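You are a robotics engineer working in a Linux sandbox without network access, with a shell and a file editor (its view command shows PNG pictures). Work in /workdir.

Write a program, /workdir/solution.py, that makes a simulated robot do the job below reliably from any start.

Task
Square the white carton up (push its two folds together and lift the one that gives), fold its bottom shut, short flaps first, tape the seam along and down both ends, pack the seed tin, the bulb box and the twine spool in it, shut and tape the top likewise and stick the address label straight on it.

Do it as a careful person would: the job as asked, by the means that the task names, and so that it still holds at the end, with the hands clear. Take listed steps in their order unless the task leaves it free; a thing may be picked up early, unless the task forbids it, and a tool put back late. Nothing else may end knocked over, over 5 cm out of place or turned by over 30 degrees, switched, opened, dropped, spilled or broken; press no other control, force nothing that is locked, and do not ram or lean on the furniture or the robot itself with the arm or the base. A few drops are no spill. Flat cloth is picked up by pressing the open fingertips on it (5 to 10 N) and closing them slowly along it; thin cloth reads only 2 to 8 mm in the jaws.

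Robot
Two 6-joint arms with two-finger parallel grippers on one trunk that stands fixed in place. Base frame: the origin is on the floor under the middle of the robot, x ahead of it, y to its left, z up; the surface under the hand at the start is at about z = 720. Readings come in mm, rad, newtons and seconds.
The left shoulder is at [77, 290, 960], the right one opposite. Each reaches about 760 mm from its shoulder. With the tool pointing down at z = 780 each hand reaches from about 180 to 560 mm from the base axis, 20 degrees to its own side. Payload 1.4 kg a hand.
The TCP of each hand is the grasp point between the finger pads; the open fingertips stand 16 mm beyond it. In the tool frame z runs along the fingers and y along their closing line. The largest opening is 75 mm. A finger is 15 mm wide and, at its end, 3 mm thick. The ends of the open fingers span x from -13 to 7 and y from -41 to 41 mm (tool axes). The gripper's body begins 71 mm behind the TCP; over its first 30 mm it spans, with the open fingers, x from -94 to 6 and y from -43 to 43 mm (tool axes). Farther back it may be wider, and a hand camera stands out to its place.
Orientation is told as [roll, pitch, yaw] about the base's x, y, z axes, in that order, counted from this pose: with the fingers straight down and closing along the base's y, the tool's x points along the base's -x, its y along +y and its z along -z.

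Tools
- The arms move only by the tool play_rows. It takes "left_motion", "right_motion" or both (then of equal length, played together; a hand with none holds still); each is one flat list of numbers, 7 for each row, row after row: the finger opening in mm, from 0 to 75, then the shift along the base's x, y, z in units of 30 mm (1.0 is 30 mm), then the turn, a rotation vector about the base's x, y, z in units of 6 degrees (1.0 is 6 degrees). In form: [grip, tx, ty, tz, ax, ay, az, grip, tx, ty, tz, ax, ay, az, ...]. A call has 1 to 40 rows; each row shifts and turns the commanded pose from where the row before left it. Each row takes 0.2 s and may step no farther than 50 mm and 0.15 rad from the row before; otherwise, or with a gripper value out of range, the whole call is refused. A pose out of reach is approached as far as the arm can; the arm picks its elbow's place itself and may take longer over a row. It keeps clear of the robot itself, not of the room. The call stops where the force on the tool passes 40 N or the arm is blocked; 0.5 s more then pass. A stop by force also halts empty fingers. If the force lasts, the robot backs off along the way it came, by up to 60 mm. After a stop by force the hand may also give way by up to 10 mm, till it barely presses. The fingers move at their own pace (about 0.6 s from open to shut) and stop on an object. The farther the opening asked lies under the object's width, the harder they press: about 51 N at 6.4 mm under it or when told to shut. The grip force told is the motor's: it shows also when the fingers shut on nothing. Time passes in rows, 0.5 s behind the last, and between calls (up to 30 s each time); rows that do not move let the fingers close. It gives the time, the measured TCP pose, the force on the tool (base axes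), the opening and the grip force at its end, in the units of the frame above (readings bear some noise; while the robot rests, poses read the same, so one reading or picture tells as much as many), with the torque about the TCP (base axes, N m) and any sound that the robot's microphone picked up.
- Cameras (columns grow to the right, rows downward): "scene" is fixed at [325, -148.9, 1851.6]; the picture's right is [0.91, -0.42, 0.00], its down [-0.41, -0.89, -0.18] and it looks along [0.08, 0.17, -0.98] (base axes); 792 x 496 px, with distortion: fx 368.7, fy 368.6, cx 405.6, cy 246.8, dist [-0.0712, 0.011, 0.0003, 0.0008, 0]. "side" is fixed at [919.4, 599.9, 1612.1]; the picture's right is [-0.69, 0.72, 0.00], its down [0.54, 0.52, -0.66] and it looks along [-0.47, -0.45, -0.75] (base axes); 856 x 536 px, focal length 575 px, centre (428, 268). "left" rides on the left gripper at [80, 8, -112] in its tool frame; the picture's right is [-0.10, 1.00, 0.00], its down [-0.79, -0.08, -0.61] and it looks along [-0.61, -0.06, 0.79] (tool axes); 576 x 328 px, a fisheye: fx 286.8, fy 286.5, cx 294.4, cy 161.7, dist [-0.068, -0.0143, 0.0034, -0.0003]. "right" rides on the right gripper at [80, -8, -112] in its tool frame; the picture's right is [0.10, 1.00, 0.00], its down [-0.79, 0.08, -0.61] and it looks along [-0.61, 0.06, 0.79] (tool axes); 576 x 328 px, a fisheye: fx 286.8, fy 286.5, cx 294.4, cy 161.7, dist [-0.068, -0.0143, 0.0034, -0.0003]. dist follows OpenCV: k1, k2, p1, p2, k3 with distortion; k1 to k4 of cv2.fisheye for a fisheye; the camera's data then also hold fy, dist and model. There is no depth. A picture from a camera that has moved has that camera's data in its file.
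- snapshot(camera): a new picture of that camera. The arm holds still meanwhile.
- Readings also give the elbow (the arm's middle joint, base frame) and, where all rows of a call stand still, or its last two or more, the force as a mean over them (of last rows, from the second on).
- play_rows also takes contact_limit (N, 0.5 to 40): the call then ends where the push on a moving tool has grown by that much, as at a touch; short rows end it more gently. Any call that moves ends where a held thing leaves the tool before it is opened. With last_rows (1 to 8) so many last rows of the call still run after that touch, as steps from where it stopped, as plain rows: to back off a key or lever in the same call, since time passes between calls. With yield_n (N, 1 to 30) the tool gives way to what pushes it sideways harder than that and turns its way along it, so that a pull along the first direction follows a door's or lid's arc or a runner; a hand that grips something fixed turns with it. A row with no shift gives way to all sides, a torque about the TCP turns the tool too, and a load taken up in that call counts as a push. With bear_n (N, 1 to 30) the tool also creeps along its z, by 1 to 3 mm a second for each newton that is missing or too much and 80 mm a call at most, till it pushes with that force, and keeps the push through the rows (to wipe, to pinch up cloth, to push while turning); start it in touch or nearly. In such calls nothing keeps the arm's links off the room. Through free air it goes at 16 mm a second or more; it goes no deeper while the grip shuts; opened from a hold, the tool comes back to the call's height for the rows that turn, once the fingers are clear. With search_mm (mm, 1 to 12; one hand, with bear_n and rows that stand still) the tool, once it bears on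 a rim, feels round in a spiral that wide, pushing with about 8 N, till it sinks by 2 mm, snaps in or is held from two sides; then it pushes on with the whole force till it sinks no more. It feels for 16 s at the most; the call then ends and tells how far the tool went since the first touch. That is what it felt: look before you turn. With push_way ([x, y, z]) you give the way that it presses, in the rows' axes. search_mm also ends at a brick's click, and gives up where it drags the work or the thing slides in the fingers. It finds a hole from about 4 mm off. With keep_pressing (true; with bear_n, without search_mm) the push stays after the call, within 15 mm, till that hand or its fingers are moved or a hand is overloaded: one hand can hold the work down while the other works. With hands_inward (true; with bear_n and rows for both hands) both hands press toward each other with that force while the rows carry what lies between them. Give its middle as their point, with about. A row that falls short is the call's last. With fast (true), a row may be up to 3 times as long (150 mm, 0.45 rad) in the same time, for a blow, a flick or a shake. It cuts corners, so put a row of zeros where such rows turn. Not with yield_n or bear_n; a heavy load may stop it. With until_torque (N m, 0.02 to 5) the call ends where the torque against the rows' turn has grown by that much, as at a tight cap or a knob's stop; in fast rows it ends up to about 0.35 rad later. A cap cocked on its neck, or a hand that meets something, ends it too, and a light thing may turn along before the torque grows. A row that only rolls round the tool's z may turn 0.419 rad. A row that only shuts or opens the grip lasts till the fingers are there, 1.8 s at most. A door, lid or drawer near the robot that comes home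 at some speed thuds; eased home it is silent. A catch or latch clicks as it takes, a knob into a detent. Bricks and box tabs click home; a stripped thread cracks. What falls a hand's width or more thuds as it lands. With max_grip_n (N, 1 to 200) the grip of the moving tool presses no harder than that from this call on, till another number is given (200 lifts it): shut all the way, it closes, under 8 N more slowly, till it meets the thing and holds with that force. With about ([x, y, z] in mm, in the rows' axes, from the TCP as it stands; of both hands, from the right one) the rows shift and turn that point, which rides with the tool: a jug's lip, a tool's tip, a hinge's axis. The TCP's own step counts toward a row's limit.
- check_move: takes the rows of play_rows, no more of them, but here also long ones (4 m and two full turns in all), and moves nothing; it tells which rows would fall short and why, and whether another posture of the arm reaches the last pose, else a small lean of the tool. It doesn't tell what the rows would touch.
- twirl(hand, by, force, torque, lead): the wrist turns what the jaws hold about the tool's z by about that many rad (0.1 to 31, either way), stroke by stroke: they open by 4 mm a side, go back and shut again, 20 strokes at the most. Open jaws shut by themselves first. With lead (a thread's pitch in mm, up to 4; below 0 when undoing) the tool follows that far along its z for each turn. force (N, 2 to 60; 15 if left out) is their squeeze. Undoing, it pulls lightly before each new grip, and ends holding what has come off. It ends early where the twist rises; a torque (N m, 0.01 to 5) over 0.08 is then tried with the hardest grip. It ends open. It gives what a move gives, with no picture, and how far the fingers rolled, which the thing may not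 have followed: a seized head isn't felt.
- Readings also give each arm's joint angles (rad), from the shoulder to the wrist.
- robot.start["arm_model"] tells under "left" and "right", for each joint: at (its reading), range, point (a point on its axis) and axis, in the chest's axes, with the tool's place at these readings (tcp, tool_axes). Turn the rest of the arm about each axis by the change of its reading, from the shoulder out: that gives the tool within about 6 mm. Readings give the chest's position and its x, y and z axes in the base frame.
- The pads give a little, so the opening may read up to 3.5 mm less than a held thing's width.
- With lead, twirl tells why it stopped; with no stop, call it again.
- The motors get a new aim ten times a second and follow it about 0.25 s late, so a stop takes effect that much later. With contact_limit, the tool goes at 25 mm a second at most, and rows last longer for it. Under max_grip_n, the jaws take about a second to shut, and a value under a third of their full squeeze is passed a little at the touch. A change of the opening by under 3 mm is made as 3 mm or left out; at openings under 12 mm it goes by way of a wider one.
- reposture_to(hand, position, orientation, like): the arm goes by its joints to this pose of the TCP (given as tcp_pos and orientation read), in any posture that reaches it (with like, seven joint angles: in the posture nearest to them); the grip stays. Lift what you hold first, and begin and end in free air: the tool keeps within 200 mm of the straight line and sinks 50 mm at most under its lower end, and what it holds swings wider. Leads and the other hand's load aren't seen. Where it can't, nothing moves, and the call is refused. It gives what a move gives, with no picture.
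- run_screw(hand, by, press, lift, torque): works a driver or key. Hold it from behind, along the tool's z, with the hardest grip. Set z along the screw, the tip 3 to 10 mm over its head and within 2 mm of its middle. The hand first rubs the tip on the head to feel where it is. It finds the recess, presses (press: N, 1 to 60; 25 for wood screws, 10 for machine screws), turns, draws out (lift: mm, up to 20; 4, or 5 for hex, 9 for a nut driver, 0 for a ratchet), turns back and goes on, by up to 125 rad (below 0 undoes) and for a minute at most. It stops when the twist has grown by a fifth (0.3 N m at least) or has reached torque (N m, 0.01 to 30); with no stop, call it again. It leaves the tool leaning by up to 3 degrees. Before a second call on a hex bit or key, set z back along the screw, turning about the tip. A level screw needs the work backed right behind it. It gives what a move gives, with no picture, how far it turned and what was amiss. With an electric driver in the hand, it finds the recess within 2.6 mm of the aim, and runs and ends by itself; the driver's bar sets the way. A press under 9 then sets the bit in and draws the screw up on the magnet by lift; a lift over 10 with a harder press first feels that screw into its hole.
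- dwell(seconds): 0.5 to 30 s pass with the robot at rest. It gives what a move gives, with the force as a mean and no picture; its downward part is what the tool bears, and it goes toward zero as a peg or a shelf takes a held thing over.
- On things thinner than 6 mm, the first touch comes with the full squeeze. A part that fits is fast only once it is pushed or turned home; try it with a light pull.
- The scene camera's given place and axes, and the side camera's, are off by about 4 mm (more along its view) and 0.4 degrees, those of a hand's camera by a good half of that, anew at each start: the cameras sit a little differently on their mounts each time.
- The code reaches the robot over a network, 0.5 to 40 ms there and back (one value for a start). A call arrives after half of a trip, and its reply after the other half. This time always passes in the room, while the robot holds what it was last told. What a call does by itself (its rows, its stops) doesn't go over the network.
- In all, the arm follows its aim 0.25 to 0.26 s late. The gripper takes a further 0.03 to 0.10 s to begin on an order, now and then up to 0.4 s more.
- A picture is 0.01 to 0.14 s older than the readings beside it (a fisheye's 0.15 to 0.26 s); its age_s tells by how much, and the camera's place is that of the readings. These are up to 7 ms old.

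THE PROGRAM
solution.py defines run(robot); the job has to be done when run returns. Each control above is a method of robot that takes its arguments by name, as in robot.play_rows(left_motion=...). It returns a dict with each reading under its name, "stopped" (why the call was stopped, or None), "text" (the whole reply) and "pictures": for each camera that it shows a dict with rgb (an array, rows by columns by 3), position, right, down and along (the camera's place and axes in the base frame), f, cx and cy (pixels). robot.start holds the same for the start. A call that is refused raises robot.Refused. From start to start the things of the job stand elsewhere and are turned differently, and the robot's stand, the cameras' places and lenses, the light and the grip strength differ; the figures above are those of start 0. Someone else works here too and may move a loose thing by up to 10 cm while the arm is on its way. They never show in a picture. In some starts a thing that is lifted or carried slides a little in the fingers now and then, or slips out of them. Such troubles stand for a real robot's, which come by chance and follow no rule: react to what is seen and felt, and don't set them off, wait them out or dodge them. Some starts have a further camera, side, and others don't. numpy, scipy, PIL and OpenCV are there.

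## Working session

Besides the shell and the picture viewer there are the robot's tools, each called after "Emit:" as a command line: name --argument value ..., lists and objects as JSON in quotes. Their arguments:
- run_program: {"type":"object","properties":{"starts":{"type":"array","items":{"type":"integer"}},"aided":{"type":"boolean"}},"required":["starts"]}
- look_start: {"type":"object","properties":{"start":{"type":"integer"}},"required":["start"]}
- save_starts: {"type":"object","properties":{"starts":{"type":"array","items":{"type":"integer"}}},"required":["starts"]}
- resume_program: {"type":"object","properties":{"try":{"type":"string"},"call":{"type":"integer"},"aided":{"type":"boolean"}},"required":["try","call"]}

Start 0 reads:
time_s: 0.0
left_tcp_pos: [306.3, 139.5, 973.4]
left_orientation: [0.003, -0.024, -0.017]
left_ft_force: [0.5, -0.1, 0.0]
left_ft_torque: [0.02, -0.01, -0.03]
left_width: 74.9
left_grip_force: 0.0
left_joint angles: [0.515, 0.209, 0.0, 1.614, 1.297, 1.587, 0.497]
left_elbow: [124.8, 263.1, 1218.0]
right_tcp_pos: [365.8, -149.6, 934.6]
right_orientation: [0.015, -0.009, 0.012]
right_ft_force: [-0.6, 0.9, 0.2]
right_ft_torque: [0.02, 0.0, -0.01]
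right_width: 74.9
right_grip_force: 0.0
right_joint angles: [0.403, 0.417, 0.0, 1.497, 1.213, 1.56, 0.391]
right_elbow: [177.0, -250.0, 1201.0]
chest position: [0.1, -0.1, 960.1]
chest axes: [[1.0, -0.0004, 0.0], [0.0004, 1.0, 0.0], [0.0, 0.0, 1.0]]
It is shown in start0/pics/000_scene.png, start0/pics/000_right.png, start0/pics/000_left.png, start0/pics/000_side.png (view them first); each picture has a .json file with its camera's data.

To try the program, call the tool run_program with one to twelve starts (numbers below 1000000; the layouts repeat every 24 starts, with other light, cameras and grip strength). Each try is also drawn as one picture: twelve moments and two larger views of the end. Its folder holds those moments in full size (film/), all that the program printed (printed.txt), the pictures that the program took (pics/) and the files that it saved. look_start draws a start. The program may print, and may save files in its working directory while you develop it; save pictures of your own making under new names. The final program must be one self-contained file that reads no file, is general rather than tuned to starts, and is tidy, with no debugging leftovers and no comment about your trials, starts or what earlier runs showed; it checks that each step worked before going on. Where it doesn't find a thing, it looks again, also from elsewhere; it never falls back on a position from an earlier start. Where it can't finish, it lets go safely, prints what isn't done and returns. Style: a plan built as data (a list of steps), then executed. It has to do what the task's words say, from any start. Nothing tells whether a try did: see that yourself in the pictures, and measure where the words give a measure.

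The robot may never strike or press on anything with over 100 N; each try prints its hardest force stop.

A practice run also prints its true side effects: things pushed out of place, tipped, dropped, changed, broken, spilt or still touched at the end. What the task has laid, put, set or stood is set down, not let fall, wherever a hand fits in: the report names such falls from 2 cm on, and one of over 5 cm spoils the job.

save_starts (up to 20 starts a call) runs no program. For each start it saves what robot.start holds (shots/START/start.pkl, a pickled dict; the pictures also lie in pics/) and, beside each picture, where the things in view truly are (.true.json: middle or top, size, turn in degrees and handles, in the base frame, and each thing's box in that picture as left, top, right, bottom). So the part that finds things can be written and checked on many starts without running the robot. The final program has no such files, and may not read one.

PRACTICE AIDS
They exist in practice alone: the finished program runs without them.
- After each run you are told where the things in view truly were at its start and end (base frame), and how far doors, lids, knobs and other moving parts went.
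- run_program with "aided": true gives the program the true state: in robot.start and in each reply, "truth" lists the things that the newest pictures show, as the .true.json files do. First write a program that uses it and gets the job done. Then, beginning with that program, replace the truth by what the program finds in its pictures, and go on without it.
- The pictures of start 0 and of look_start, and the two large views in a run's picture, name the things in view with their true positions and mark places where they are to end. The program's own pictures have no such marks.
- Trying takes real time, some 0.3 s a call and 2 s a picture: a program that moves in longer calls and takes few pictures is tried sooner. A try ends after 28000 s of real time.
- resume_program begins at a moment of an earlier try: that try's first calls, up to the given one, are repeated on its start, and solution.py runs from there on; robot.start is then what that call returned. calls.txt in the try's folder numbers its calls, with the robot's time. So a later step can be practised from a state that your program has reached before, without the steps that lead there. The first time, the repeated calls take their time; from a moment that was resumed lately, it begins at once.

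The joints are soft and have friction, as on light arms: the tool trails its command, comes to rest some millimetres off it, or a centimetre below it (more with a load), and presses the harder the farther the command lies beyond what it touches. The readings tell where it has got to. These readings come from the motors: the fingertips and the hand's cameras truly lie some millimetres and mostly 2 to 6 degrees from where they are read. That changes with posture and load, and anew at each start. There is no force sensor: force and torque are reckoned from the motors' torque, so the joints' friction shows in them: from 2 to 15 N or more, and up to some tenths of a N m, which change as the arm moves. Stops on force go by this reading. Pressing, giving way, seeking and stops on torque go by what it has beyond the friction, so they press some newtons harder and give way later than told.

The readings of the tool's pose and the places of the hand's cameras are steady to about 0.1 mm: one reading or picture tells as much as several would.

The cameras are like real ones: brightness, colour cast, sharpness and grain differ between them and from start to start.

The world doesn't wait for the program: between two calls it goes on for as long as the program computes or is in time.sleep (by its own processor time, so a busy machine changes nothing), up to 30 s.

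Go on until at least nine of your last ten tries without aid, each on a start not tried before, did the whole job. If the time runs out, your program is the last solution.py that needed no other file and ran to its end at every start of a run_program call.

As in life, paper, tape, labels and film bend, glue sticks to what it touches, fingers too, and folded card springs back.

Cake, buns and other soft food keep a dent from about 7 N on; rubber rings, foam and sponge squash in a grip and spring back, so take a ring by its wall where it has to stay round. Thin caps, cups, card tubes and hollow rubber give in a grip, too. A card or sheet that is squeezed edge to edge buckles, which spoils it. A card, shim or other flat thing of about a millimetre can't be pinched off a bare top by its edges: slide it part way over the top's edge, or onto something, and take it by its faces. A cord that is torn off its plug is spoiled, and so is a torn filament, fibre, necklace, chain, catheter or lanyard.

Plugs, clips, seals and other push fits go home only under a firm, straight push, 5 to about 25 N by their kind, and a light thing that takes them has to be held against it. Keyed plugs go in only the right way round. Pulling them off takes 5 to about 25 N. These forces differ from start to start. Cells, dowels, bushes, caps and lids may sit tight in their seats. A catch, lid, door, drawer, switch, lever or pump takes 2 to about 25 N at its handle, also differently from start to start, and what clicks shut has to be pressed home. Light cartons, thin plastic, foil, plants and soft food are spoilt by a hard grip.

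```bash
cd /workdir; ls -laR . | head -60; for f in start0/pics/*.json; do echo $f; cat $f; echo; done; nproc; free -g; python3 -V
```

```text
.:
total 16
drwxr-xr-x  4 agent agent 4096 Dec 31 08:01 .
drwxr-xr-x 22 root  root  4096 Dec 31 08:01 ..
drwxr-xr-x  2 agent agent 4096 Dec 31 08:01 pics
drwxr-xr-x  3 agent agent 4096 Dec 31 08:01 start0

./pics:
total 8
drwxr-xr-x 2 agent agent 4096 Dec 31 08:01 .
drwxr-xr-x 4 agent agent 4096 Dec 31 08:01 ..

./start0:
total 12
drwxr-xr-x 3 agent agent 4096 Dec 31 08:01 .
drwxr-xr-x 4 agent agent 4096 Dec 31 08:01 ..
drwxr-xr-x 2 agent agent 4096 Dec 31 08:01 pics

./start0/pics:
total 1764
drwxr-xr-x 2 agent agent   4096 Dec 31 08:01 .
drwxr-xr-x 3 agent agent   4096 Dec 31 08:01 ..
-rw-r--r-- 1 agent agent    272 Jan  1  1970 000_left.json
-rw-r--r-- 1 agent agent 280514 Jan  1  1970 000_left.png
-rw-r--r-- 1 agent agent    273 Jan  1  1970 000_right.json
-rw-r--r-- 1 agent agent 278836 Jan  1  1970 000_right.png
-rw-r--r-- 1 agent agent    273 Jan  1  1970 000_scene.json
-rw-r--r-- 1 agent agent 507764 Jan  1  1970 000_scene.png
-rw-r--r-- 1 agent agent    195 Jan  1  1970 000_side.json
-rw-r--r-- 1 agent agent 705414 Jan  1  1970 000_side.png
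start0/pics/000_left.json
{"position": [224.3, 148.0, 1083.4], "right": [0.114, 0.9935, 0.0052], "down": [0.769, -0.0915, 0.6326], "along": [0.6289, -0.0681, -0.7744], "f": 286.8, "cx": 294.4, "cy": 161.7, "fy": 286.5, "dist": [-0.068, -0.0143, 0.0034, -0.0003], "model": "fisheye", "age_s": 0.209}
start0/pics/000_right.json
{"position": [285.1, -159.4, 1046.0], "right": [-0.1102, 0.9938, 0.0122], "down": [0.7795, 0.0787, 0.6214], "along": [0.6167, 0.078, -0.7834], "f": 286.8, "cx": 294.4, "cy": 161.7, "fy": 286.5, "dist": [-0.068, -0.0143, 0.0034, -0.0003], "model": "fisheye", "age_s": 0.187}
start0/pics/000_scene.json
{"position": [325.0, -148.9, 1851.6], "right": [0.9079, -0.4192, 0.0], "down": [-0.4121, -0.8926, -0.183], "along": [0.0767, 0.1661, -0.9831], "f": 368.7, "cx": 405.6, "cy": 246.8, "fy": 368.6, "dist": [-0.0712, 0.011, 0.0003, 0.0008, 0], "model": "radial", "age_s": 0.082}
start0/pics/000_side.json
{"position": [919.4, 599.9, 1612.1], "right": [-0.6923, 0.7217, 0.0], "down": [0.5447, 0.5225, -0.656], "along": [-0.4734, -0.4541, -0.7548], "f": 575.4, "cx": 428.0, "cy": 268.0, "age_s": 0.078}
2
               total        used        free      shared  buff/cache   available
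Mem:               3           0           3           0           0           3
Swap:              0           0           0
Python 3.13.15
```

View /workdir/start0/pics/000_scene.png

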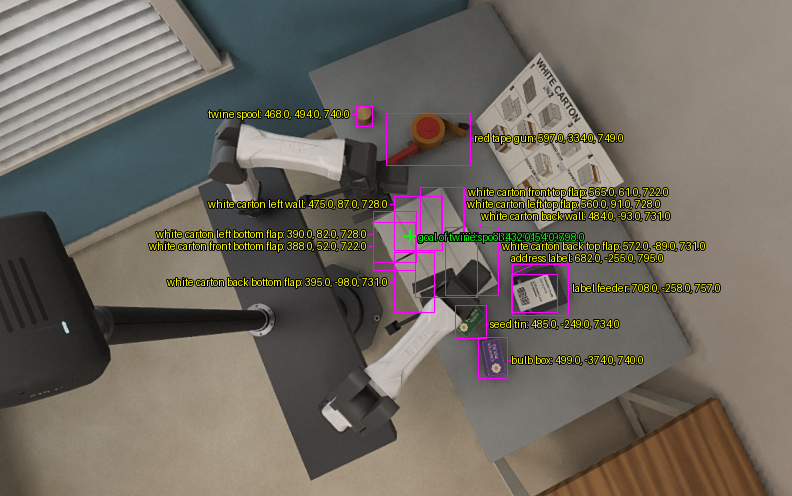

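View /workdir/start0/pics/000_side.png

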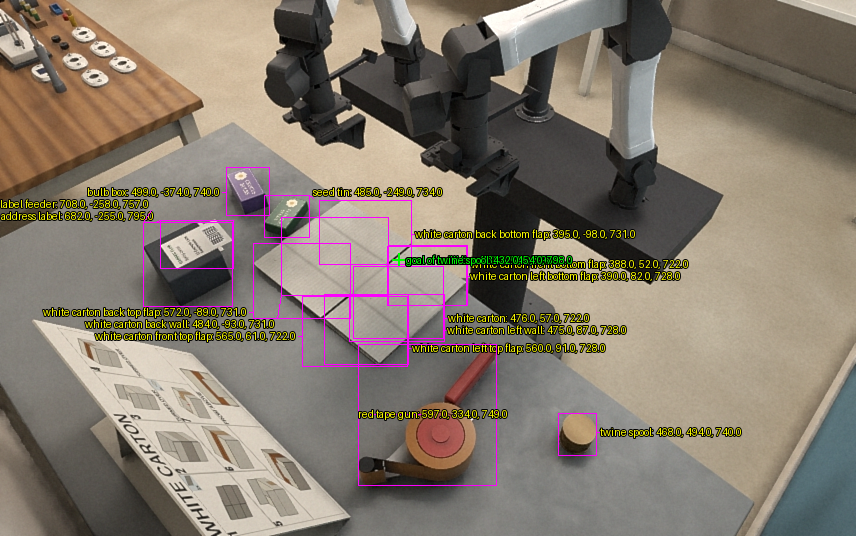

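View /workdir/start0/pics/000_left.png

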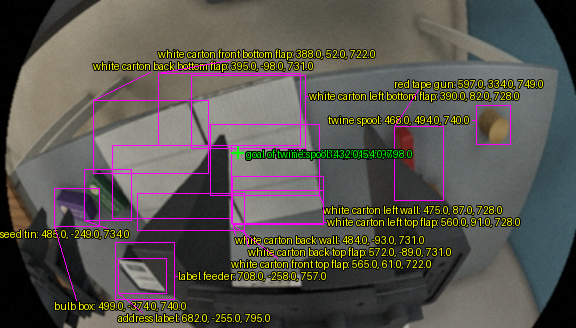

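View /workdir/start0/pics/000_right.png

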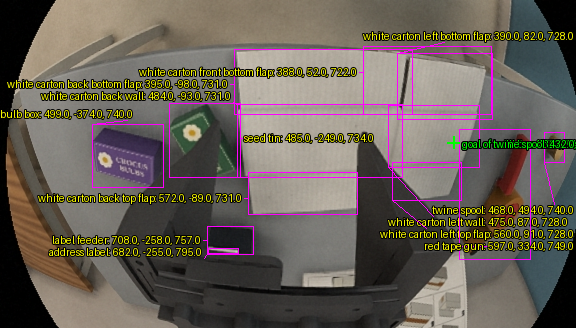

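Emit:
save_starts --starts '[0,1,2,3,4,5,6,7,8,9,10,11]'

```text
shots/0: start.pkl, pics/000_scene.true.json, pics/000_right.true.json, pics/000_left.true.json, pics/000_side.true.json
shots/1: start.pkl, pics/000_scene.true.json, pics/000_right.true.json, pics/000_left.true.json, pics/000_side.true.json
shots/2: start.pkl, pics/000_scene.true.json, pics/000_right.true.json, pics/000_left.true.json, pics/000_side.true.json
shots/3: start.pkl, pics/000_scene.true.json, pics/000_right.true.json, pics/000_left.true.json, pics/000_side.true.json
shots/4: start.pkl, pics/000_scene.true.json, pics/000_right.true.json, pics/000_left.true.json, pics/000_side.true.json
shots/5: start.pkl, pics/000_scene.true.json, pics/000_right.true.json, pics/000_left.true.json, pics/000_side.true.json
shots/6: start.pkl, pics/000_scene.true.json, pics/000_right.true.json, pics/000_left.true.json, pics/000_side.true.json
shots/7: start.pkl, pics/000_scene.true.json, pics/000_right.true.json, pics/000_left.true.json, pics/000_side.true.json
shots/8: start.pkl, pics/000_scene.true.json, pics/000_right.true.json, pics/000_left.true.json, pics/000_side.true.json
shots/9: start.pkl, pics/000_scene.true.json, pics/000_right.true.json, pics/000_left.true.json, pics/000_side.true.json
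shots/10: start.pkl, pics/000_scene.true.json, pics/000_right.true.json, pics/000_left.true.json, pics/000_side.true.json
shots/11: start.pkl, pics/000_scene.true.json, pics/000_right.true.json, pics/000_left.true.json, pics/000_side.true.json
```

Emit:
save_starts --starts '[12,13,14,15,16,17,18,19,20,21,22,23]'

```text
shots/12: start.pkl, pics/000_scene.true.json, pics/000_right.true.json, pics/000_left.true.json, pics/000_side.true.json
shots/13: start.pkl, pics/000_scene.true.json, pics/000_right.true.json, pics/000_left.true.json, pics/000_side.true.json
shots/14: start.pkl, pics/000_scene.true.json, pics/000_right.true.json, pics/000_left.true.json, pics/000_side.true.json
shots/15: start.pkl, pics/000_scene.true.json, pics/000_right.true.json, pics/000_left.true.json, pics/000_side.true.json
shots/16: start.pkl, pics/000_scene.true.json, pics/000_right.true.json, pics/000_left.true.json, pics/000_side.true.json
shots/17: start.pkl, pics/000_scene.true.json, pics/000_right.true.json, pics/000_left.true.json, pics/000_side.true.json
shots/18: start.pkl, pics/000_scene.true.json, pics/000_right.true.json, pics/000_left.true.json, pics/000_side.true.json
shots/19: start.pkl, pics/000_scene.true.json, pics/000_right.true.json, pics/000_left.true.json, pics/000_side.true.json
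shots/20: start.pkl, pics/000_scene.true.json, pics/000_right.true.json, pics/000_left.true.json, pics/000_side.true.json
shots/21: start.pkl, pics/000_scene.true.json, pics/000_right.true.json, pics/000_left.true.json, pics/000_side.true.json
shots/22: start.pkl, pics/000_scene.true.json, pics/000_right.true.json, pics/000_left.true.json, pics/000_side.true.json
shots/23: start.pkl, pics/000_scene.true.json, pics/000_right.true.json, pics/000_left.true.json, pics/000_side.true.json
```

```bash
cd /workdir; ls -R shots/0; cat shots/0/pics/000_scene.true.json; echo; python3 -c "
import pickle
d=pickle.load(open('shots/0/start.pkl','rb'))
for k,v in d.items():
    if k=='pictures':
        for c,p in v.items(): print(c,{a:(b if a!='rgb' else b.shape) for a,b in p.items()})
    else: print(k,v)
"; pip list 2>/dev/null
```

```text
shots/0:
pics
start.pkl

shots/0/pics:
000_left.json
000_left.png
000_left.true.json
000_right.json
000_right.png
000_right.true.json
000_scene.json
000_scene.png
000_scene.true.json
000_side.json
000_side.png
000_side.true.json
{"time_s": 0.0, "things": [{"name": "white carton", "centre": [476.0, 57.0, 722.0], "size": [210.0, 101.0, 4.0], "yaw": -87.0, "tilt": 0, "foot_top_z": [720.0, 723.0]}, {"name": "seed tin", "centre": [485.0, -249.0, 734.0], "size": [95.0, 56.0, 28.0], "yaw": 23.0, "tilt": 0, "foot_top_z": [720.0, 748.0], "box": [455, 305, 486, 338]}, {"name": "white carton inside", "top": [432.0, 54.0, 798.0], "size": [198.0, 138.0], "yaw": -87.0}, {"name": "bulb box", "centre": [499.0, -374.0, 740.0], "size": [105.0, 55.0, 40.0], "yaw": 75.0, "tilt": 0, "foot_top_z": [720.0, 760.0], "box": [478, 337, 507, 378]}, {"name": "twine spool", "centre": [468.0, 494.0, 740.0], "size": [52.0, 52.0, 40.0], "yaw": 86.0, "tilt": 0, "foot_top_z": [720.0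, 760.0], "box": [356, 106, 372, 126]}, {"name": "address label", "centre": [682.0, -255.0, 795.0], "size": [76.0, 114.0, 0.0], "yaw": -96.0, "tilt": 0, "foot_top_z": [794.0, 796.0], "box": [511, 274, 557, 312]}, {"name": "white carton back bottom flap", "centre": [395.0, -98.0, 731.0], "handles": [[367.0, -133.0, 731.0]], "moves": "turns", "axis": [0.05, -1.0, 0.0], "pivot": [433.0, -96.0, 731.0], "now": 0.0, "shut_open": [90.0, 0.0], "box": [394, 252, 434, 312]}, {"name": "white carton back wall", "centre": [484.0, -93.0, 731.0], "moves": "turns", "axis": [-1.0, -0.05, 0.0], "pivot": [489.0, -198.0, 729.0], "now": 178.0, "shut_open": [90.0, 0.0], "box": [415, 237, 477, 297]}, {"name": "white carton left bottom flap", "centre": [390.0, 82.0, 728.0], "handles": [[361.0, 57.0, 729.0]], "moves": "turns", "axis": [0.05, -1.0, 0.03], "pivot": [428.0, 84.0, 728.0], "now": 0.0, "shut_open": [90.0, 0.0], "box": [373, 211, 416, 262]}, {"name": "white carton front bottom flap", "centre": [388.0, 52.0, 722.0], "handles": [[356.0, 85.0, 722.0]], "moves": "turns", "axis": [-0.05, 1.0, 0.0], "pivot": [426.0, 54.0, 722.0], "now": 0.0, "shut_open": [90.0, 0.0], "box": [373, 222, 415, 270]}, {"name": "white carton back top flap", "centre": [572.0, -89.0, 731.0], "handles": [[602.0, -87.0, 731.0]], "moves": "turns", "axis": [-0.05, 1.0, 0.0], "pivot": [534.0, -91.0, 731.0], "now": 0.0, "shut_open": [90.0, 0.0], "box": [445, 227, 498, 295]}, {"name": "white carton left wall", "centre": [475.0, 87.0, 728.0], "moves": "turns", "axis": [-1.0, -0.05, 0.0], "pivot": [479.0, 12.0, 729.0], "now": 2.0, "shut_open": [90.0, 0.0], "box": [394, 196, 442, 250]}, {"name": "white carton left top flap", "centre": [560.0, 91.0, 728.0], "handles": [[589.0, 92.0, 728.0]], "moves": "turns", "axis": [-0.05, 1.0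, -0.03], "pivot": [522.0, 89.0, 728.0], "now": 0.0, "shut_open": [90.0, 0.0], "box": [420, 187, 463, 236]}, {"name": "white carton front top flap", "centre": [565.0, 61.0, 722.0], "handles": [[595.0, 62.0, 722.0]], "moves": "turns", "axis": [0.05, -1.0, 0.0], "pivot": [527.0, 59.0, 722.0], "now": 0.0, "shut_open": [90.0, 0.0], "box": [441, 187, 464, 237]}, {"name": "label feeder", "centre": [708.0, -258.0, 757.0], "size": [120.0, 118.0, 75.0], "yaw": -96.0, "tilt": 0, "foot_top_z": [720.0, 795.0], "box": [512, 264, 568, 315]}, {"name": "red tape gun", "centre": [597.0, 334.0, 749.0], "size": [307.0, 125.0, 58.0], "yaw": 7.0, "tilt": 0, "foot_top_z": [720.0, 778.0], "handles": [[507.0, 306.0, 749.0]], "box": [386, 113, 470, 165]}]}
stopped None
text time_s: 0.0
left_tcp_pos: [306.3, 139.5, 973.4]
left_orientation: [0.003, -0.024, -0.017]
left_ft_force: [0.5, -0.1, 0.0]
left_ft_torque: [0.02, -0.01, -0.03]
left_width: 74.9
left_grip_force: 0.0
left_joint angles: [0.515, 0.209, 0.0, 1.614, 1.297, 1.587, 0.497]
left_elbow: [124.8, 263.1, 1218.0]
right_tcp_pos: [365.8, -149.6, 934.6]
right_orientation: [0.015, -0.009, 0.012]
right_ft_force: [-0.6, 0.9, 0.2]
right_ft_torque: [0.02, 0.0, -0.01]
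right_width: 74.9
right_grip_force: 0.0
right_joint angles: [0.403, 0.417, 0.0, 1.497, 1.213, 1.56, 0.391]
right_elbow: [177.0, -250.0, 1201.0]
chest position: [0.1, -0.1, 960.1]
chest axes: [[1.0, -0.0004, 0.0], [0.0004, 1.0, 0.0], [0.0, 0.0, 1.0]]
time_s 0.0
left_tcp_pos [306.3, 139.5, 973.4]
left_orientation [0.003, -0.024, -0.017]
left_ft_force [0.5, -0.1, 0.0]
left_ft_torque [0.02, -0.01, -0.03]
left_width 74.9
left_grip_force 0.0
left_joint angles [0.515, 0.209, 0.0, 1.614, 1.297, 1.587, 0.497]
left_elbow [124.8, 263.1, 1218.0]
right_tcp_pos [365.8, -149.6, 934.6]
right_orientation [0.015, -0.009, 0.012]
right_ft_force [-0.6, 0.9, 0.2]
right_ft_torque [0.02, 0.0, -0.01]
right_width 74.9
right_grip_force 0.0
right_joint angles [0.403, 0.417, 0.0, 1.497, 1.213, 1.56, 0.391]
right_elbow [177.0, -250.0, 1201.0]
chest position [0.1, -0.1, 960.1]
chest axes [[1.0, -0.0004, 0.0], [0.0004, 1.0, 0.0], [0.0, 0.0, 1.0]]
scene {'position': array([ 325. , -148.9, 1851.6]), 'right': array([ 0.9079, -0.4192,  0.    ]), 'down': array([-0.4121, -0.8926, -0.183 ]), 'along': array([ 0.0767,  0.1661, -0.9831]), 'f': 368.7, 'cx': 405.6, 'cy': 246.8, 'fy': 368.6, 'dist': array([-0.0712,  0.011 ,  0.0003,  0.0008,  0.    ]), 'model': 'radial', 'age_s': 0.082, 'rgb': (496, 792, 3)}
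right {'position': array([ 285.1, -159.4, 1046. ]), 'right': array([-0.1102,  0.9938,  0.0122]), 'down': array([0.7795, 0.0787, 0.6214]), 'along': array([ 0.6167,  0.078 , -0.7834]), 'f': 286.8, 'cx': 294.4, 'cy': 161.7, 'fy': 286.5, 'dist': array([-0.068 , -0.0143,  0.0034, -0.0003]), 'model': 'fisheye', 'age_s': 0.187, 'rgb': (328, 576, 3)}
left {'position': array([ 224.3,  148. , 1083.4]), 'right': array([0.114 , 0.9935, 0.0052]), 'down': array([ 0.769 , -0.0915,  0.6326]), 'along': array([ 0.6289, -0.0681, -0.7744]), 'f': 286.8, 'cx': 294.4, 'cy': 161.7, 'fy': 286.5, 'dist': array([-0.068 , -0.0143,  0.0034, -0.0003]), 'model': 'fisheye', 'age_s': 0.209, 'rgb': (328, 576, 3)}
side {'position': array([ 919.4,  599.9, 1612.1]), 'right': array([-0.6923,  0.7217,  0.    ]), 'down': array([ 0.5447,  0.5225, -0.656 ]), 'along': array([-0.4734, -0.4541, -0.7548]), 'f': 575.4, 'cx': 428.0, 'cy': 268.0, 'age_s': 0.078, 'rgb': (536, 856, 3)}
arm_model {'left': {'at': [0.51435, 0.20979, 0.0, 1.6146, 1.29713, 1.58633, 0.49724], 'range': [[-2.58309, 3.01942], [-1.53589, 2.05949], [0.0, 0.0], [0.03491, 3.05433], [-1.53589, 1.53589], [0.03491, 3.10669], [-2.05949, 2.05949]], 'point': [[60.0, 300.0, -40.9], [77.4, 290.1, 0.0], [77.4, 290.1, 0.0], [125.3, 263.1, 258.2], [344.9, 139.0, 254.8], [380.6, 118.9, 181.6], [347.1, 138.5, 145.5]], 'axis': [[0.0, 0.0, -1.0], [0.4919, 0.8707, 0.0], [0.0, 0.0, 0.0], [0.4919, 0.8707, 0.0], [0.4919, 0.8707, 0.0], [0.8705, -0.4918, 0.02], [-0.0251, -0.0037, 0.9997]], 'slides': [False, False, False, False, False, False, False], 'tcp': [306.4, 139.7, 13.5], 'tool_axes': [[-0.9995, 0.0169, -0.0251], [0.0168, 0.9999, 0.0041], [0.0251, 0.0037, -0.9997]]}, 'right': {'at': [0.40317, 0.41696, 0.0, 1.49767, 1.21283, 1.5605, 0.39095], 'range': [[-2.58309, 3.01942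], [-1.53589, 2.05949], [0.0, 0.0], [0.03491, 3.05433], [-1.53589, 1.53589], [0.03491, 3.10669], [-2.05949, 2.05949]], 'point': [[60.0, -300.0, -40.9], [78.4, -292.1, 0.0], [78.4, -292.1, 0.0], [176.7, -250.2, 241.4], [407.5, -151.8, 215.3], [444.8, -135.9, 141.9], [408.8, -150.9, 106.0]], 'axis': [[0.0, 0.0, 1.0], [-0.3923, 0.9198, 0.0], [0.0, 0.0, 0.0], [-0.3923, 0.9198, 0.0], [-0.3923, 0.9198, 0.0], [-0.9198, -0.3922, -0.0142], [0.009, 0.015, -0.9998]], 'slides': [False, False, False, False, False, False, False], 'tcp': [366.0, -149.4, -25.4], 'tool_axes': [[-0.9999, -0.0121, -0.0092], [-0.0123, 0.9998, 0.0149], [0.009, 0.015, -0.9998]]}}
```

```bash
cd /workdir; python3 -c "
import json,pickle
for s in range(24):
    d=pickle.load(open(f'shots/{s}/start.pkl','rb'))
    T={}
    for c in d['pictures']:
        for t in json.load(open(f'shots/{s}/pics/000_{c}.true.json'))['things']: T[t['name']]=t
    print('==',s,list(d['pictures']),d['left_tcp_pos'],d['right_tcp_pos'],d['chest position'],d['pictures']['scene']['position'],d['pictures']['scene']['f'],d['pictures']['scene']['rgb'].shape, d['pictures']['side']['position'])
    for n,t in T.items():
        if 'flap' in n or 'wall' in n: continue
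        print('   ',n,t.get('centre',t.get('top')),t['size'],t['yaw'],t.get('foot_top_z'),t.get('handles',''))
"
python3 -c "import cv2,scipy,numpy;print(cv2.__version__,scipy.__version__,numpy.__version__)"; python3 -c "import mujoco"; python3 -c "import matplotlib"; which gcc
```

```text
== 0 ['scene', 'right', 'left', 'side'] [306.3, 139.5, 973.4] [365.8, -149.6, 934.6] [0.1, -0.1, 960.1] [ 325.  -148.9 1851.6] 368.7 (496, 792, 3) [ 919.4  599.9 1612.1]
    white carton [476.0, 57.0, 722.0] [210.0, 101.0, 4.0] -87.0 [720.0, 723.0] 
    seed tin [485.0, -249.0, 734.0] [95.0, 56.0, 28.0] 23.0 [720.0, 748.0] 
    white carton inside [432.0, 54.0, 798.0] [198.0, 138.0] -87.0 None 
    bulb box [499.0, -374.0, 740.0] [105.0, 55.0, 40.0] 75.0 [720.0, 760.0] 
    twine spool [468.0, 494.0, 740.0] [52.0, 52.0, 40.0] 86.0 [720.0, 760.0] 
    address label [682.0, -255.0, 795.0] [76.0, 114.0, 0.0] -96.0 [794.0, 796.0] 
    label feeder [708.0, -258.0, 757.0] [120.0, 118.0, 75.0] -96.0 [720.0, 795.0] 
    red tape gun [597.0, 334.0, 749.0] [307.0, 125.0, 58.0] 7.0 [720.0, 778.0] [[507.0, 306.0, 749.0]]
== 1 ['scene', 'right', 'left', 'side'] [261.8, 88.1, 989.0] [304.9, -132.5, 978.4] [-0.0, -0.1, 960.0] [ 488.7  -65.9 1909.9] 413.4 (496, 792, 3) [  59.2  717.4 2010.9]
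    seed tin [368.0, -335.0, 734.0] [95.0, 56.0, 28.0] -170.0 [720.0, 748.0] 
    white carton inside [454.0, 100.0, 798.0] [198.0, 138.0] -101.0 None 
    bulb box [335.0, -456.0, 740.0] [105.0, 55.0, 40.0] -159.0 [720.0, 760.0] 
    twine spool [312.0, 447.0, 740.0] [52.0, 52.0, 40.0] -155.0 [720.0, 760.0] 
    address label [505.0, -320.0, 795.0] [76.0, 114.0, 0.0] -90.0 [794.0, 796.0] 
    label feeder [531.0, -320.0, 757.0] [120.0, 118.0, 75.0] -90.0 [720.0, 795.0] 
    red tape gun [464.0, 304.0, 749.0] [307.0, 125.0, 58.0] 10.0 [720.0, 778.0] [[375.0, 271.0, 749.0]]
== 2 ['scene', 'right', 'left', 'side'] [311.4, 127.5, 975.7] [348.3, -192.9, 966.6] [-0.1, 0.1, 959.9] [ 264.   -22.4 1984.4] 498.4 (496, 792, 3) [ 794.2 -604.4 1741.7]
    seed tin [529.0, -301.0, 734.0] [95.0, 56.0, 28.0] 159.0 [720.0, 748.0] 
    white carton inside [451.0, 83.0, 798.0] [198.0, 138.0] -78.0 None 
    bulb box [563.0, -451.0, 740.0] [105.0, 55.0, 40.0] -104.0 [720.0, 760.0] 
    twine spool [387.0, 560.0, 740.0] [52.0, 52.0, 40.0] 30.0 [720.0, 760.0] 
    address label [658.0, -243.0, 795.0] [76.0, 114.0, 0.0] -115.0 [794.0, 796.0] 
    label feeder [681.0, -254.0, 757.0] [120.0, 118.0, 75.0] -115.0 [720.0, 795.0] 
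    red tape gun [575.0, 375.0, 749.0] [307.0, 125.0, 58.0] 7.0 [720.0, 778.0] [[484.0, 347.0, 749.0]]
== 3 ['scene', 'right', 'left', 'side'] [284.5, 420.2, 969.0] [378.1, -247.5, 955.6] [0.1, 0.0, 960.2] [ 314.9 -359.1 1835.9] 397.8 (496, 792, 3) [   11.  -1469.2  1806.2]
    seed tin [460.0, -340.0, 734.0] [95.0, 56.0, 28.0] 32.0 [720.0, 748.0] 
    white carton inside [474.0, 19.0, 798.0] [198.0, 138.0] -97.0 None 
    bulb box [483.0, -466.0, 740.0] [105.0, 55.0, 40.0] -84.0 [720.0, 760.0] 
    twine spool [425.0, 387.0, 740.0] [52.0, 52.0, 40.0] -47.0 [720.0, 760.0] 
    address label [655.0, -378.0, 795.0] [76.0, 114.0, 0.0] -118.0 [794.0, 796.0] 
    label feeder [678.0, -391.0, 757.0] [120.0, 118.0, 75.0] -118.0 [720.0, 795.0] 
== 4 ['scene', 'right', 'left', 'side'] [364.3, 159.6, 935.4] [259.5, -465.2, 986.8] [0.1, 0.1, 960.0] [ 127.3   15.3 1837.6] 525.2 (496, 792, 3) [-366.1 -714.5 2257. ]
    seed tin [451.0, -280.0, 734.0] [95.0, 56.0, 28.0] 61.0 [720.0, 748.0] 
    white carton inside [420.0, 101.0, 798.0] [198.0, 138.0] -79.0 None 
    bulb box [578.0, -450.0, 740.0] [105.0, 55.0, 40.0] 148.0 [720.0, 760.0] 
    twine spool [512.0, 491.0, 740.0] [52.0, 52.0, 40.0] 147.0 [720.0, 760.0] 
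    address label [551.0, -254.0, 795.0] [76.0, 114.0, 0.0] -90.0 [794.0, 796.0] 
    red tape gun [549.0, 337.0, 749.0] [307.0, 125.0, 58.0] 4.0 [720.0, 778.0] [[457.0, 314.0, 749.0]]
== 5 ['scene', 'right', 'left', 'side'] [319.6, 90.3, 935.6] [273.3, -576.3, 961.8] [0.0, 0.0, 960.1] [ 366.3 -223.  1899.7] 356.5 (496, 792, 3) [ 803.5 -804.5 1540.1]
    seed tin [451.0, -375.0, 734.0] [95.0, 56.0, 28.0] 19.0 [720.0, 748.0] 
    white carton inside [442.0, -5.0, 798.0] [198.0, 138.0] -82.0 None 
    bulb box [495.0, -510.0, 740.0] [105.0, 55.0, 40.0] -162.0 [720.0, 760.0] 
    twine spool [426.0, 403.0, 740.0] [52.0, 52.0, 40.0] -136.0 [720.0, 760.0] 
    address label [629.0, -378.0, 795.0] [76.0, 114.0, 0.0] -114.0 [794.0, 796.0] 
    red tape gun [633.0, 241.0, 749.0] [307.0, 125.0, 58.0] 11.0 [720.0, 778.0] [[545.0, 206.0, 749.0]]
== 6 ['scene', 'right', 'left', 'side'] [404.0, 258.1, 934.8] [321.9, -81.0, 935.2] [-0.1, -0.0, 960.1] [ 308.9   67.2 1891. ] 534.3 (496, 792, 3) [ 736.1 -622.  1579.2]
    seed tin [413.0, -216.0, 734.0] [95.0, 56.0, 28.0] -72.0 [720.0, 748.0] 
    white carton inside [385.0, 130.0, 798.0] [198.0, 138.0] -96.0 None 
    bulb box [447.0, -394.0, 740.0] [105.0, 55.0, 40.0] 91.0 [720.0, 760.0] 
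    twine spool [469.0, 547.0, 740.0] [52.0, 52.0, 40.0] 65.0 [720.0, 760.0] 
    address label [522.0, -238.0, 795.0] [76.0, 114.0, 0.0] -105.0 [794.0, 796.0] 
== 7 ['scene', 'right', 'left', 'side'] [342.5, 503.5, 937.2] [334.4, -207.2, 933.5] [-0.1, -0.1, 959.8] [ 188.1  -62.9 1883. ] 503.6 (496, 792, 3) [ -84.   639.6 2010.4]
    white carton [515.0, 53.0, 722.0] [210.0, 101.0, 4.0] -87.0 [720.0, 723.0] 
    seed tin [326.0, -227.0, 734.0] [95.0, 56.0, 28.0] 20.0 [720.0, 748.0] 
    white carton inside [470.0, 51.0, 798.0] [198.0, 138.0] -87.0 None 
    bulb box [345.0, -427.0, 740.0] [105.0, 55.0, 40.0] 106.0 [720.0, 760.0] 
    twine spool [397.0, 501.0, 740.0] [52.0, 52.0, 40.0] -17.0 [720.0, 760.0] 
    address label [545.0, -335.0, 795.0] [76.0, 114.0, 0.0] -88.0 [794.0, 796.0] 
    label feeder [571.0, -334.0, 757.0] [120.0, 118.0, 75.0] -88.0 [720.0, 795.0] 
    red tape gun [530.0, 327.0, 749.0] [307.0, 125.0, 58.0] 21.0 [720.0, 778.0] [[449.0, 278.0, 749.0]]
== 8 ['scene', 'right', 'left', 'side'] [308.9, 135.0, 984.6] [346.2, -190.8, 934.0] [-0.0, 0.0, 960.2] [ 341.5 -103.4 1918.8] 379.0 (496, 792, 3) [ 551.8 -850.  1491.2]
    seed tin [451.0, -278.0, 734.0] [95.0, 56.0, 28.0] 120.0 [720.0, 748.0] 
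    white carton inside [460.0, 89.0, 798.0] [198.0, 138.0] -85.0 None 
    bulb box [532.0, -479.0, 740.0] [105.0, 55.0, 40.0] 95.0 [720.0, 760.0] 
    twine spool [502.0, 512.0, 740.0] [52.0, 52.0, 40.0] -156.0 [720.0, 760.0] 
    address label [565.0, -285.0, 795.0] [76.0, 114.0, 0.0] -101.0 [794.0, 796.0] 
    label feeder [591.0, -290.0, 757.0] [120.0, 118.0, 75.0] -101.0 [720.0, 795.0] 
== 9 ['scene', 'right', 'left', 'side'] [276.2, 442.4, 979.0] [243.2, -480.5, 1009.8] [0.0, 0.2, 960.0] [ 182.3  153.2 1872.4] 503.4 (496, 792, 3) [ 416.9 -811.7 1489. ]
    white carton [463.0, 48.0, 722.0] [210.0, 101.0, 4.0] -80.0 [720.0, 723.0] 
    seed tin [467.0, -377.0, 734.0] [95.0, 56.0, 28.0] -94.0 [720.0, 748.0] 
    white carton inside [419.0, 40.0, 798.0] [198.0, 138.0] -80.0 None 
    bulb box [556.0, -482.0, 740.0] [105.0, 55.0, 40.0] -179.0 [720.0, 760.0] 
    twine spool [499.0, 547.0, 740.0] [52.0, 52.0, 40.0] 79.0 [720.0, 760.0] 
    address label [635.0, -251.0, 795.0] [76.0, 114.0, 0.0] -99.0 [794.0, 796.0] 
    red tape gun [598.0, 292.0, 749.0] [307.0, 125.0, 58.0] 7.0 [720.0, 778.0] [[507.0, 263.0, 749.0]]
== 10 ['scene', 'right', 'left', 'side'] [325.3, 95.6, 969.7] [322.5, -231.5, 954.6] [0.0, -0.1, 960.0] [  72.7   86.1 2209.9] 639.0 (496, 792, 3) [  516.1 -1111.6  1708.1]
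    white carton [455.0, 11.0, 722.0] [210.0, 101.0, 4.0] 9.0 [720.0, 723.0] 
    seed tin [441.0, -344.0, 734.0] [95.0, 56.0, 28.0] -172.0 [720.0, 748.0] 
    white carton inside [461.0, -33.0, 798.0] [198.0, 138.0] 9.0 None 
    bulb box [530.0, -476.0, 740.0] [105.0, 55.0, 40.0] 168.0 [720.0, 760.0] 
    twine spool [412.0, 457.0, 740.0] [52.0, 52.0, 40.0] -125.0 [720.0, 760.0] 
    address label [489.0, -203.0, 795.0] [76.0, 114.0, 0.0] -99.0 [794.0, 796.0] 
    label feeder [515.0, -207.0, 757.0] [120.0, 118.0, 75.0] -99.0 [720.0, 795.0] 
    red tape gun [542.0, 273.0, 749.0] [307.0, 125.0, 58.0] 18.0 [720.0, 778.0] [[458.0, 228.0, 749.0]]
== 11 ['scene', 'right', 'left', 'side'] [371.4, 133.2, 934.6] [264.0, -458.4, 987.0] [-0.1, 0.2, 960.1] [ 308.3 -206.6 1866.3] 359.6 (496, 792, 3) [ -32.4 -726.6 1895. ]
    seed tin [407.0, -241.0, 734.0] [95.0, 56.0, 28.0] 67.0 [720.0, 748.0] 
    white carton inside [458.0, 109.0, 799.0] [198.0, 138.0] -99.0 None 
    bulb box [490.0, -412.0, 740.0] [105.0, 55.0, 40.0] -3.0 [720.0, 760.0] 
    twine spool [489.0, 561.0, 740.0] [52.0, 52.0, 40.0] 123.0 [720.0, 760.0] 
    address label [598.0, -231.0, 795.0] [76.0, 114.0, 0.0] -58.0 [794.0, 796.0] 
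    red tape gun [565.0, 354.0, 749.0] [307.0, 125.0, 58.0] 17.0 [720.0, 778.0] [[481.0, 310.0, 749.0]]
== 12 ['scene', 'right', 'left', 'side'] [319.3, 92.1, 935.6] [290.8, -163.8, 985.8] [0.0, 0.0, 960.0] [-104.3 -207.9 2170.5] 636.1 (496, 792, 3) [ -911.8 -2218.   2277.3]
    seed tin [394.0, -359.0, 734.0] [95.0, 56.0, 28.0] -97.0 [720.0, 748.0] 
    white carton inside [406.0, 21.0, 798.0] [198.0, 138.0] -93.0 None 
    bulb box [353.0, -528.0, 740.0] [105.0, 55.0, 40.0] -63.0 [720.0, 760.0] 
    twine spool [355.0, 427.0, 740.0] [52.0, 52.0, 40.0] 58.0 [720.0, 760.0] 
    address label [557.0, -312.0, 795.0] [76.0, 114.0, 0.0] -61.0 [794.0, 796.0] 
    red tape gun [495.0, 256.0, 749.0] [307.0, 125.0, 58.0] -3.0 [720.0, 778.0] [[401.0, 244.0, 749.0]]
    label feeder [580.0, -299.0, 757.0] [120.0, 118.0, 75.0] -61.0 [720.0, 795.0] 
== 13 ['scene', 'right', 'left', 'side'] [387.0, 423.1, 936.2] [194.9, -514.7, 1001.0] [-0.0, 0.1, 960.1] [  90.5  -88.8 2270.7] 639.0 (496, 792, 3) [-187.3  449.6 1569.3]
    white carton [403.0, 0.0, 722.0] [210.0, 101.0, 4.0] -92.0 [720.0, 723.0] 
    seed tin [359.0, -512.0, 734.0] [95.0, 56.0, 28.0] -133.0 [720.0, 748.0] 
    white carton inside [358.0, 2.0, 798.0] [198.0, 138.0] -92.0 None 
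    bulb box [345.0, -626.0, 740.0] [105.0, 55.0, 40.0] 168.0 [720.0, 760.0] 
    twine spool [380.0, 401.0, 740.0] [52.0, 52.0, 40.0] 134.0 [720.0, 760.0] 
    address label [553.0, -380.0, 795.0] [76.0, 114.0, 0.0] -79.0 [794.0, 796.0] 
    red tape gun [442.0, 209.0, 749.0] [307.0, 125.0, 58.0] 9.0 [720.0, 778.0] [[352.0, 178.0, 749.0]]
== 14 ['scene', 'right', 'left', 'side'] [302.7, 550.7, 934.3] [275.6, -438.7, 976.3] [0.1, -0.0, 960.1] [ 211.7  -20.3 1873.7] 496.7 (496, 792, 3) [ 242.5  725.4 1633.1]
    white carton [491.0, 154.0, 722.0] [210.0, 101.0, 4.0] -73.0 [720.0, 723.0] 
    seed tin [431.0, -195.0, 734.0] [95.0, 56.0, 28.0] -176.0 [720.0, 748.0] 
    white carton inside [449.0, 141.0, 798.0] [198.0, 138.0] -73.0 None 
    bulb box [476.0, -299.0, 740.0] [105.0, 55.0, 40.0] 103.0 [720.0, 760.0] 
    twine spool [468.0, 534.0, 740.0] [52.0, 52.0, 40.0] 74.0 [720.0, 760.0] 
    address label [591.0, -242.0, 795.0] [76.0, 114.0, 0.0] -105.0 [794.0, 796.0] 
    red tape gun [577.0, 402.0, 749.0] [307.0, 125.0, 58.0] 6.0 [720.0, 778.0] [[486.0, 375.0, 749.0]]
    label feeder [617.0, -248.0, 757.0] [120.0, 118.0, 75.0] -105.0 [720.0, 795.0] 
== 15 ['scene', 'right', 'left', 'side'] [275.3, 438.1, 957.5] [246.1, -481.5, 1012.4] [-0.1, 0.0, 960.1] [  21.1 -289.2 2233.9] 639.0 (496, 792, 3) [ 500.6 -913.2 1527. ]
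    seed tin [386.0, -279.0, 734.0] [95.0, 56.0, 28.0] -1.0 [720.0, 748.0] 
    white carton inside [460.0, 63.0, 798.0] [198.0, 138.0] -108.0 None 
    bulb box [480.0, -520.0, 740.0] [105.0, 55.0, 40.0] -143.0 [720.0, 760.0] 
    twine spool [379.0, 464.0, 740.0] [52.0, 52.0, 40.0] -179.0 [720.0, 760.0] 
    address label [575.0, -276.0, 795.0] [76.0, 114.0, 0.0] -105.0 [794.0, 796.0] 
    red tape gun [513.0, 306.0, 749.0] [307.0, 125.0, 58.0] 8.0 [720.0, 778.0] [[423.0, 276.0, 749.0]]
== 16 ['scene', 'right', 'left', 'side'] [321.8, 82.0, 934.7] [227.3, -499.6, 996.4] [0.1, -0.2, 959.9] [ 132.6  -61.8 1859.1] 559.9 (496, 792, 3) [ 873.5 -814.2 1430.1]
    seed tin [374.0, -306.0, 734.0] [95.0, 56.0, 28.0] 46.0 [720.0, 748.0] 
    white carton inside [358.0, 34.0, 798.0] [198.0, 138.0] -95.0 None 
    bulb box [465.0, -540.0, 740.0] [105.0, 55.0, 40.0] 153.0 [720.0, 760.0] 
    twine spool [395.0, 365.0, 740.0] [52.0, 52.0, 40.0] 92.0 [720.0, 760.0] 
    address label [527.0, -316.0, 795.0] [76.0, 114.0, 0.0] -89.0 [794.0, 796.0] 
    red tape gun [489.0, 243.0, 749.0] [307.0, 125.0, 58.0] -1.0 [720.0, 778.0] [[395.0, 227.0, 749.0]]
== 17 ['scene', 'right', 'left', 'side'] [362.4, 166.2, 935.5] [314.1, -540.4, 936.0] [0.0, -0.1, 959.9] [ 270.2  -21.3 1930.5] 470.9 (496, 792, 3) [ 216.3 -616.  1719.9]
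    seed tin [461.0, -280.0, 734.0] [95.0, 56.0, 28.0] 97.0 [720.0, 748.0] 
    white carton inside [485.0, 75.0, 798.0] [198.0, 138.0] -90.0 None 
    bulb box [460.0, -417.0, 740.0] [105.0, 55.0, 40.0] 90.0 [720.0, 760.0] 
    twine spool [387.0, 478.0, 740.0] [52.0, 52.0, 40.0] -53.0 [720.0, 760.0] 
    address label [605.0, -320.0, 795.0] [76.0, 114.0, 0.0] -90.0 [794.0, 796.0] 
    red tape gun [564.0, 304.0, 749.0] [307.0, 125.0, 58.0] 10.0 [720.0, 778.0] [[475.0, 270.0, 749.0]]
== 18 ['scene', 'right', 'left', 'side'] [307.9, 138.3, 965.7] [248.0, -473.7, 974.7] [-0.1, 0.1, 960.1] [ 314.8   69.8 1886.6] 344.1 (496, 792, 3) [  64.5 -449.9 1714.6]
    seed tin [384.0, -275.0, 734.0] [95.0, 56.0, 28.0] 5.0 [720.0, 748.0] 
    white carton inside [483.0, 81.0, 798.0] [198.0, 138.0] -117.0 None 
    bulb box [438.0, -444.0, 740.0] [105.0, 55.0, 40.0] -64.0 [720.0, 760.0] 
    twine spool [426.0, 423.0, 740.0] [52.0, 52.0, 40.0] -83.0 [720.0, 760.0] 
    address label [549.0, -276.0, 795.0] [76.0, 114.0, 0.0] -106.0 [794.0, 796.0] 
    red tape gun [565.0, 283.0, 749.0] [307.0, 125.0, 58.0] 4.0 [720.0, 778.0] [[473.0, 258.0, 749.0]]
== 19 ['scene', 'right', 'left', 'side'] [314.7, 106.5, 986.4] [249.1, -477.1, 974.1] [-0.0, 0.1, 960.0] [ 228.1 -207.1 1849.5] 597.3 (496, 792, 3) [ 142.4 -937.  1877.8]
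    seed tin [418.0, -224.0, 734.0] [95.0, 56.0, 28.0] -169.0 [720.0, 748.0] 
    white carton inside [460.0, 102.0, 798.0] [198.0, 138.0] -86.0 None 
    bulb box [420.0, -497.0, 740.0] [105.0, 55.0, 40.0] 85.0 [720.0, 760.0] 
    twine spool [372.0, 350.0, 740.0] [52.0, 52.0, 40.0] 73.0 [720.0, 760.0] 
    address label [603.0, -346.0, 795.0] [76.0, 114.0, 0.0] -91.0 [794.0, 796.0] 
    red tape gun [578.0, 308.0, 749.0] [307.0, 125.0, 58.0] 2.0 [720.0, 778.0] [[485.0, 288.0, 749.0]]
== 20 ['scene', 'right', 'left', 'side'] [296.0, 160.7, 990.4] [269.3, -446.7, 974.4] [0.1, 0.1, 960.1] [ 118.8  -50.9 1868.6] 535.2 (496, 792, 3) [ 345.1  761.2 1637. ]
    white carton [493.0, 145.0, 722.0] [210.0, 101.0, 4.0] -75.0 [720.0, 723.0] 
    seed tin [421.0, -210.0, 734.0] [95.0, 56.0, 28.0] 130.0 [720.0, 748.0] 
    white carton inside [450.0, 133.0, 798.0] [198.0, 138.0] -75.0 None 
    bulb box [541.0, -355.0, 740.0] [105.0, 55.0, 40.0] -1.0 [720.0, 760.0] 
    twine spool [385.0, 500.0, 740.0] [52.0, 52.0, 40.0] 27.0 [720.0, 760.0] 
    address label [630.0, -208.0, 795.0] [76.0, 114.0, 0.0] -64.0 [794.0, 796.0] 
== 21 ['scene', 'right', 'left', 'side'] [303.1, 147.9, 965.1] [261.5, -464.7, 996.8] [0.1, -0.2, 960.0] [  -2.3 -286.2 2181.2] 639.0 (496, 792, 3) [ 519.4 -879.  1468.3]
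    white carton [451.0, 109.0, 722.0] [210.0, 101.0, 4.0] -12.0 [720.0, 723.0] 
    seed tin [434.0, -164.0, 734.0] [95.0, 56.0, 28.0] 99.0 [720.0, 748.0] 
    white carton inside [442.0, 65.0, 798.0] [198.0, 138.0] -12.0 None 
    bulb box [419.0, -459.0, 740.0] [105.0, 55.0, 40.0] -116.0 [720.0, 760.0] 
    twine spool [430.0, 461.0, 740.0] [52.0, 52.0, 40.0] -89.0 [720.0, 760.0] 
    address label [577.0, -232.0, 795.0] [76.0, 114.0, 0.0] -122.0 [794.0, 796.0] 
    red tape gun [514.0, 304.0, 749.0] [307.0, 125.0, 58.0] 10.0 [720.0, 778.0] [[425.0, 271.0, 749.0]]
== 22 ['scene', 'right', 'left', 'side'] [358.8, 475.2, 935.2] [337.0, -205.9, 961.8] [0.2, -0.0, 960.0] [ 284.9 -195.7 1854.2] 349.4 (496, 792, 3) [ 628.2 -745.1 1548.7]
    white carton [510.0, 6.0, 722.0] [210.0, 101.0, 4.0] -120.0 [720.0, 723.0] 
    seed tin [417.0, -321.0, 734.0] [95.0, 56.0, 28.0] -76.0 [720.0, 748.0] 
    white carton inside [472.0, 28.0, 798.0] [198.0, 138.0] -120.0 None 
    bulb box [399.0, -470.0, 740.0] [105.0, 55.0, 40.0] -121.0 [720.0, 760.0] 
    twine spool [445.0, 415.0, 740.0] [52.0, 52.0, 40.0] 30.0 [720.0, 760.0] 
    address label [599.0, -338.0, 795.0] [76.0, 114.0, 0.0] -64.0 [794.0, 796.0] 
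    label feeder [622.0, -327.0, 757.0] [120.0, 118.0, 75.0] -64.0 [720.0, 795.0] 
    red tape gun [593.0, 272.0, 749.0] [307.0, 125.0, 58.0] -9.0 [720.0, 778.0] [[498.0, 269.0, 749.0]]
== 23 ['scene', 'right', 'left', 'side'] [306.3, 139.6, 961.8] [371.5, -136.5, 933.9] [-0.1, 0.1, 960.0] [ 281.   -75.7 1884. ] 364.7 (496, 792, 3) [  34.3  701.2 1549.4]
    white carton [495.0, 106.0, 722.0] [210.0, 101.0, 4.0] -83.0 [720.0, 723.0] 
    seed tin [450.0, -228.0, 734.0] [95.0, 56.0, 28.0] -32.0 [720.0, 748.0] 
    white carton inside [451.0, 101.0, 798.0] [198.0, 138.0] -83.0 None 
    bulb box [457.0, -389.0, 740.0] [105.0, 55.0, 40.0] 77.0 [720.0, 760.0] 
    twine spool [480.0, 551.0, 740.0] [52.0, 52.0, 40.0] 27.0 [720.0, 760.0] 
    address label [584.0, -275.0, 795.0] [76.0, 114.0, 0.0] -66.0 [794.0, 796.0] 
    label feeder [608.0, -265.0, 757.0] [120.0, 118.0, 75.0] -66.0 [720.0, 795.0] 
    red tape gun [556.0, 345.0, 749.0] [307.0, 125.0, 58.0] 12.0 [720.0, 778.0] [[468.0, 309.0, 749.0]]
4.12.0 1.16.1 2.3.5Traceback (most recent call last):
  File "<string>", line 1, in <module>
    import matplotlib
ModuleNotFoundError: No module named 'matplotlib'
which: no gcc in (/usr/local/sbin:/usr/local/bin:/usr/sbin:/usr/bin:/sbin:/bin)
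```

```bash
cd /workdir; mkdir -p v; python3 -c "
from PIL import Image
im=Image.open('shots/0/pics/000_side.png').crop((20,150,640,536)).resize((1860,1158),Image.LANCZOS).save('v/a.png')
im=Image.open('shots/0/pics/000_scene.png').crop((330,30,650,400)).resize((1280,1480),Image.LANCZOS).save('v/b.png')
"
```

```text
(no output)
```

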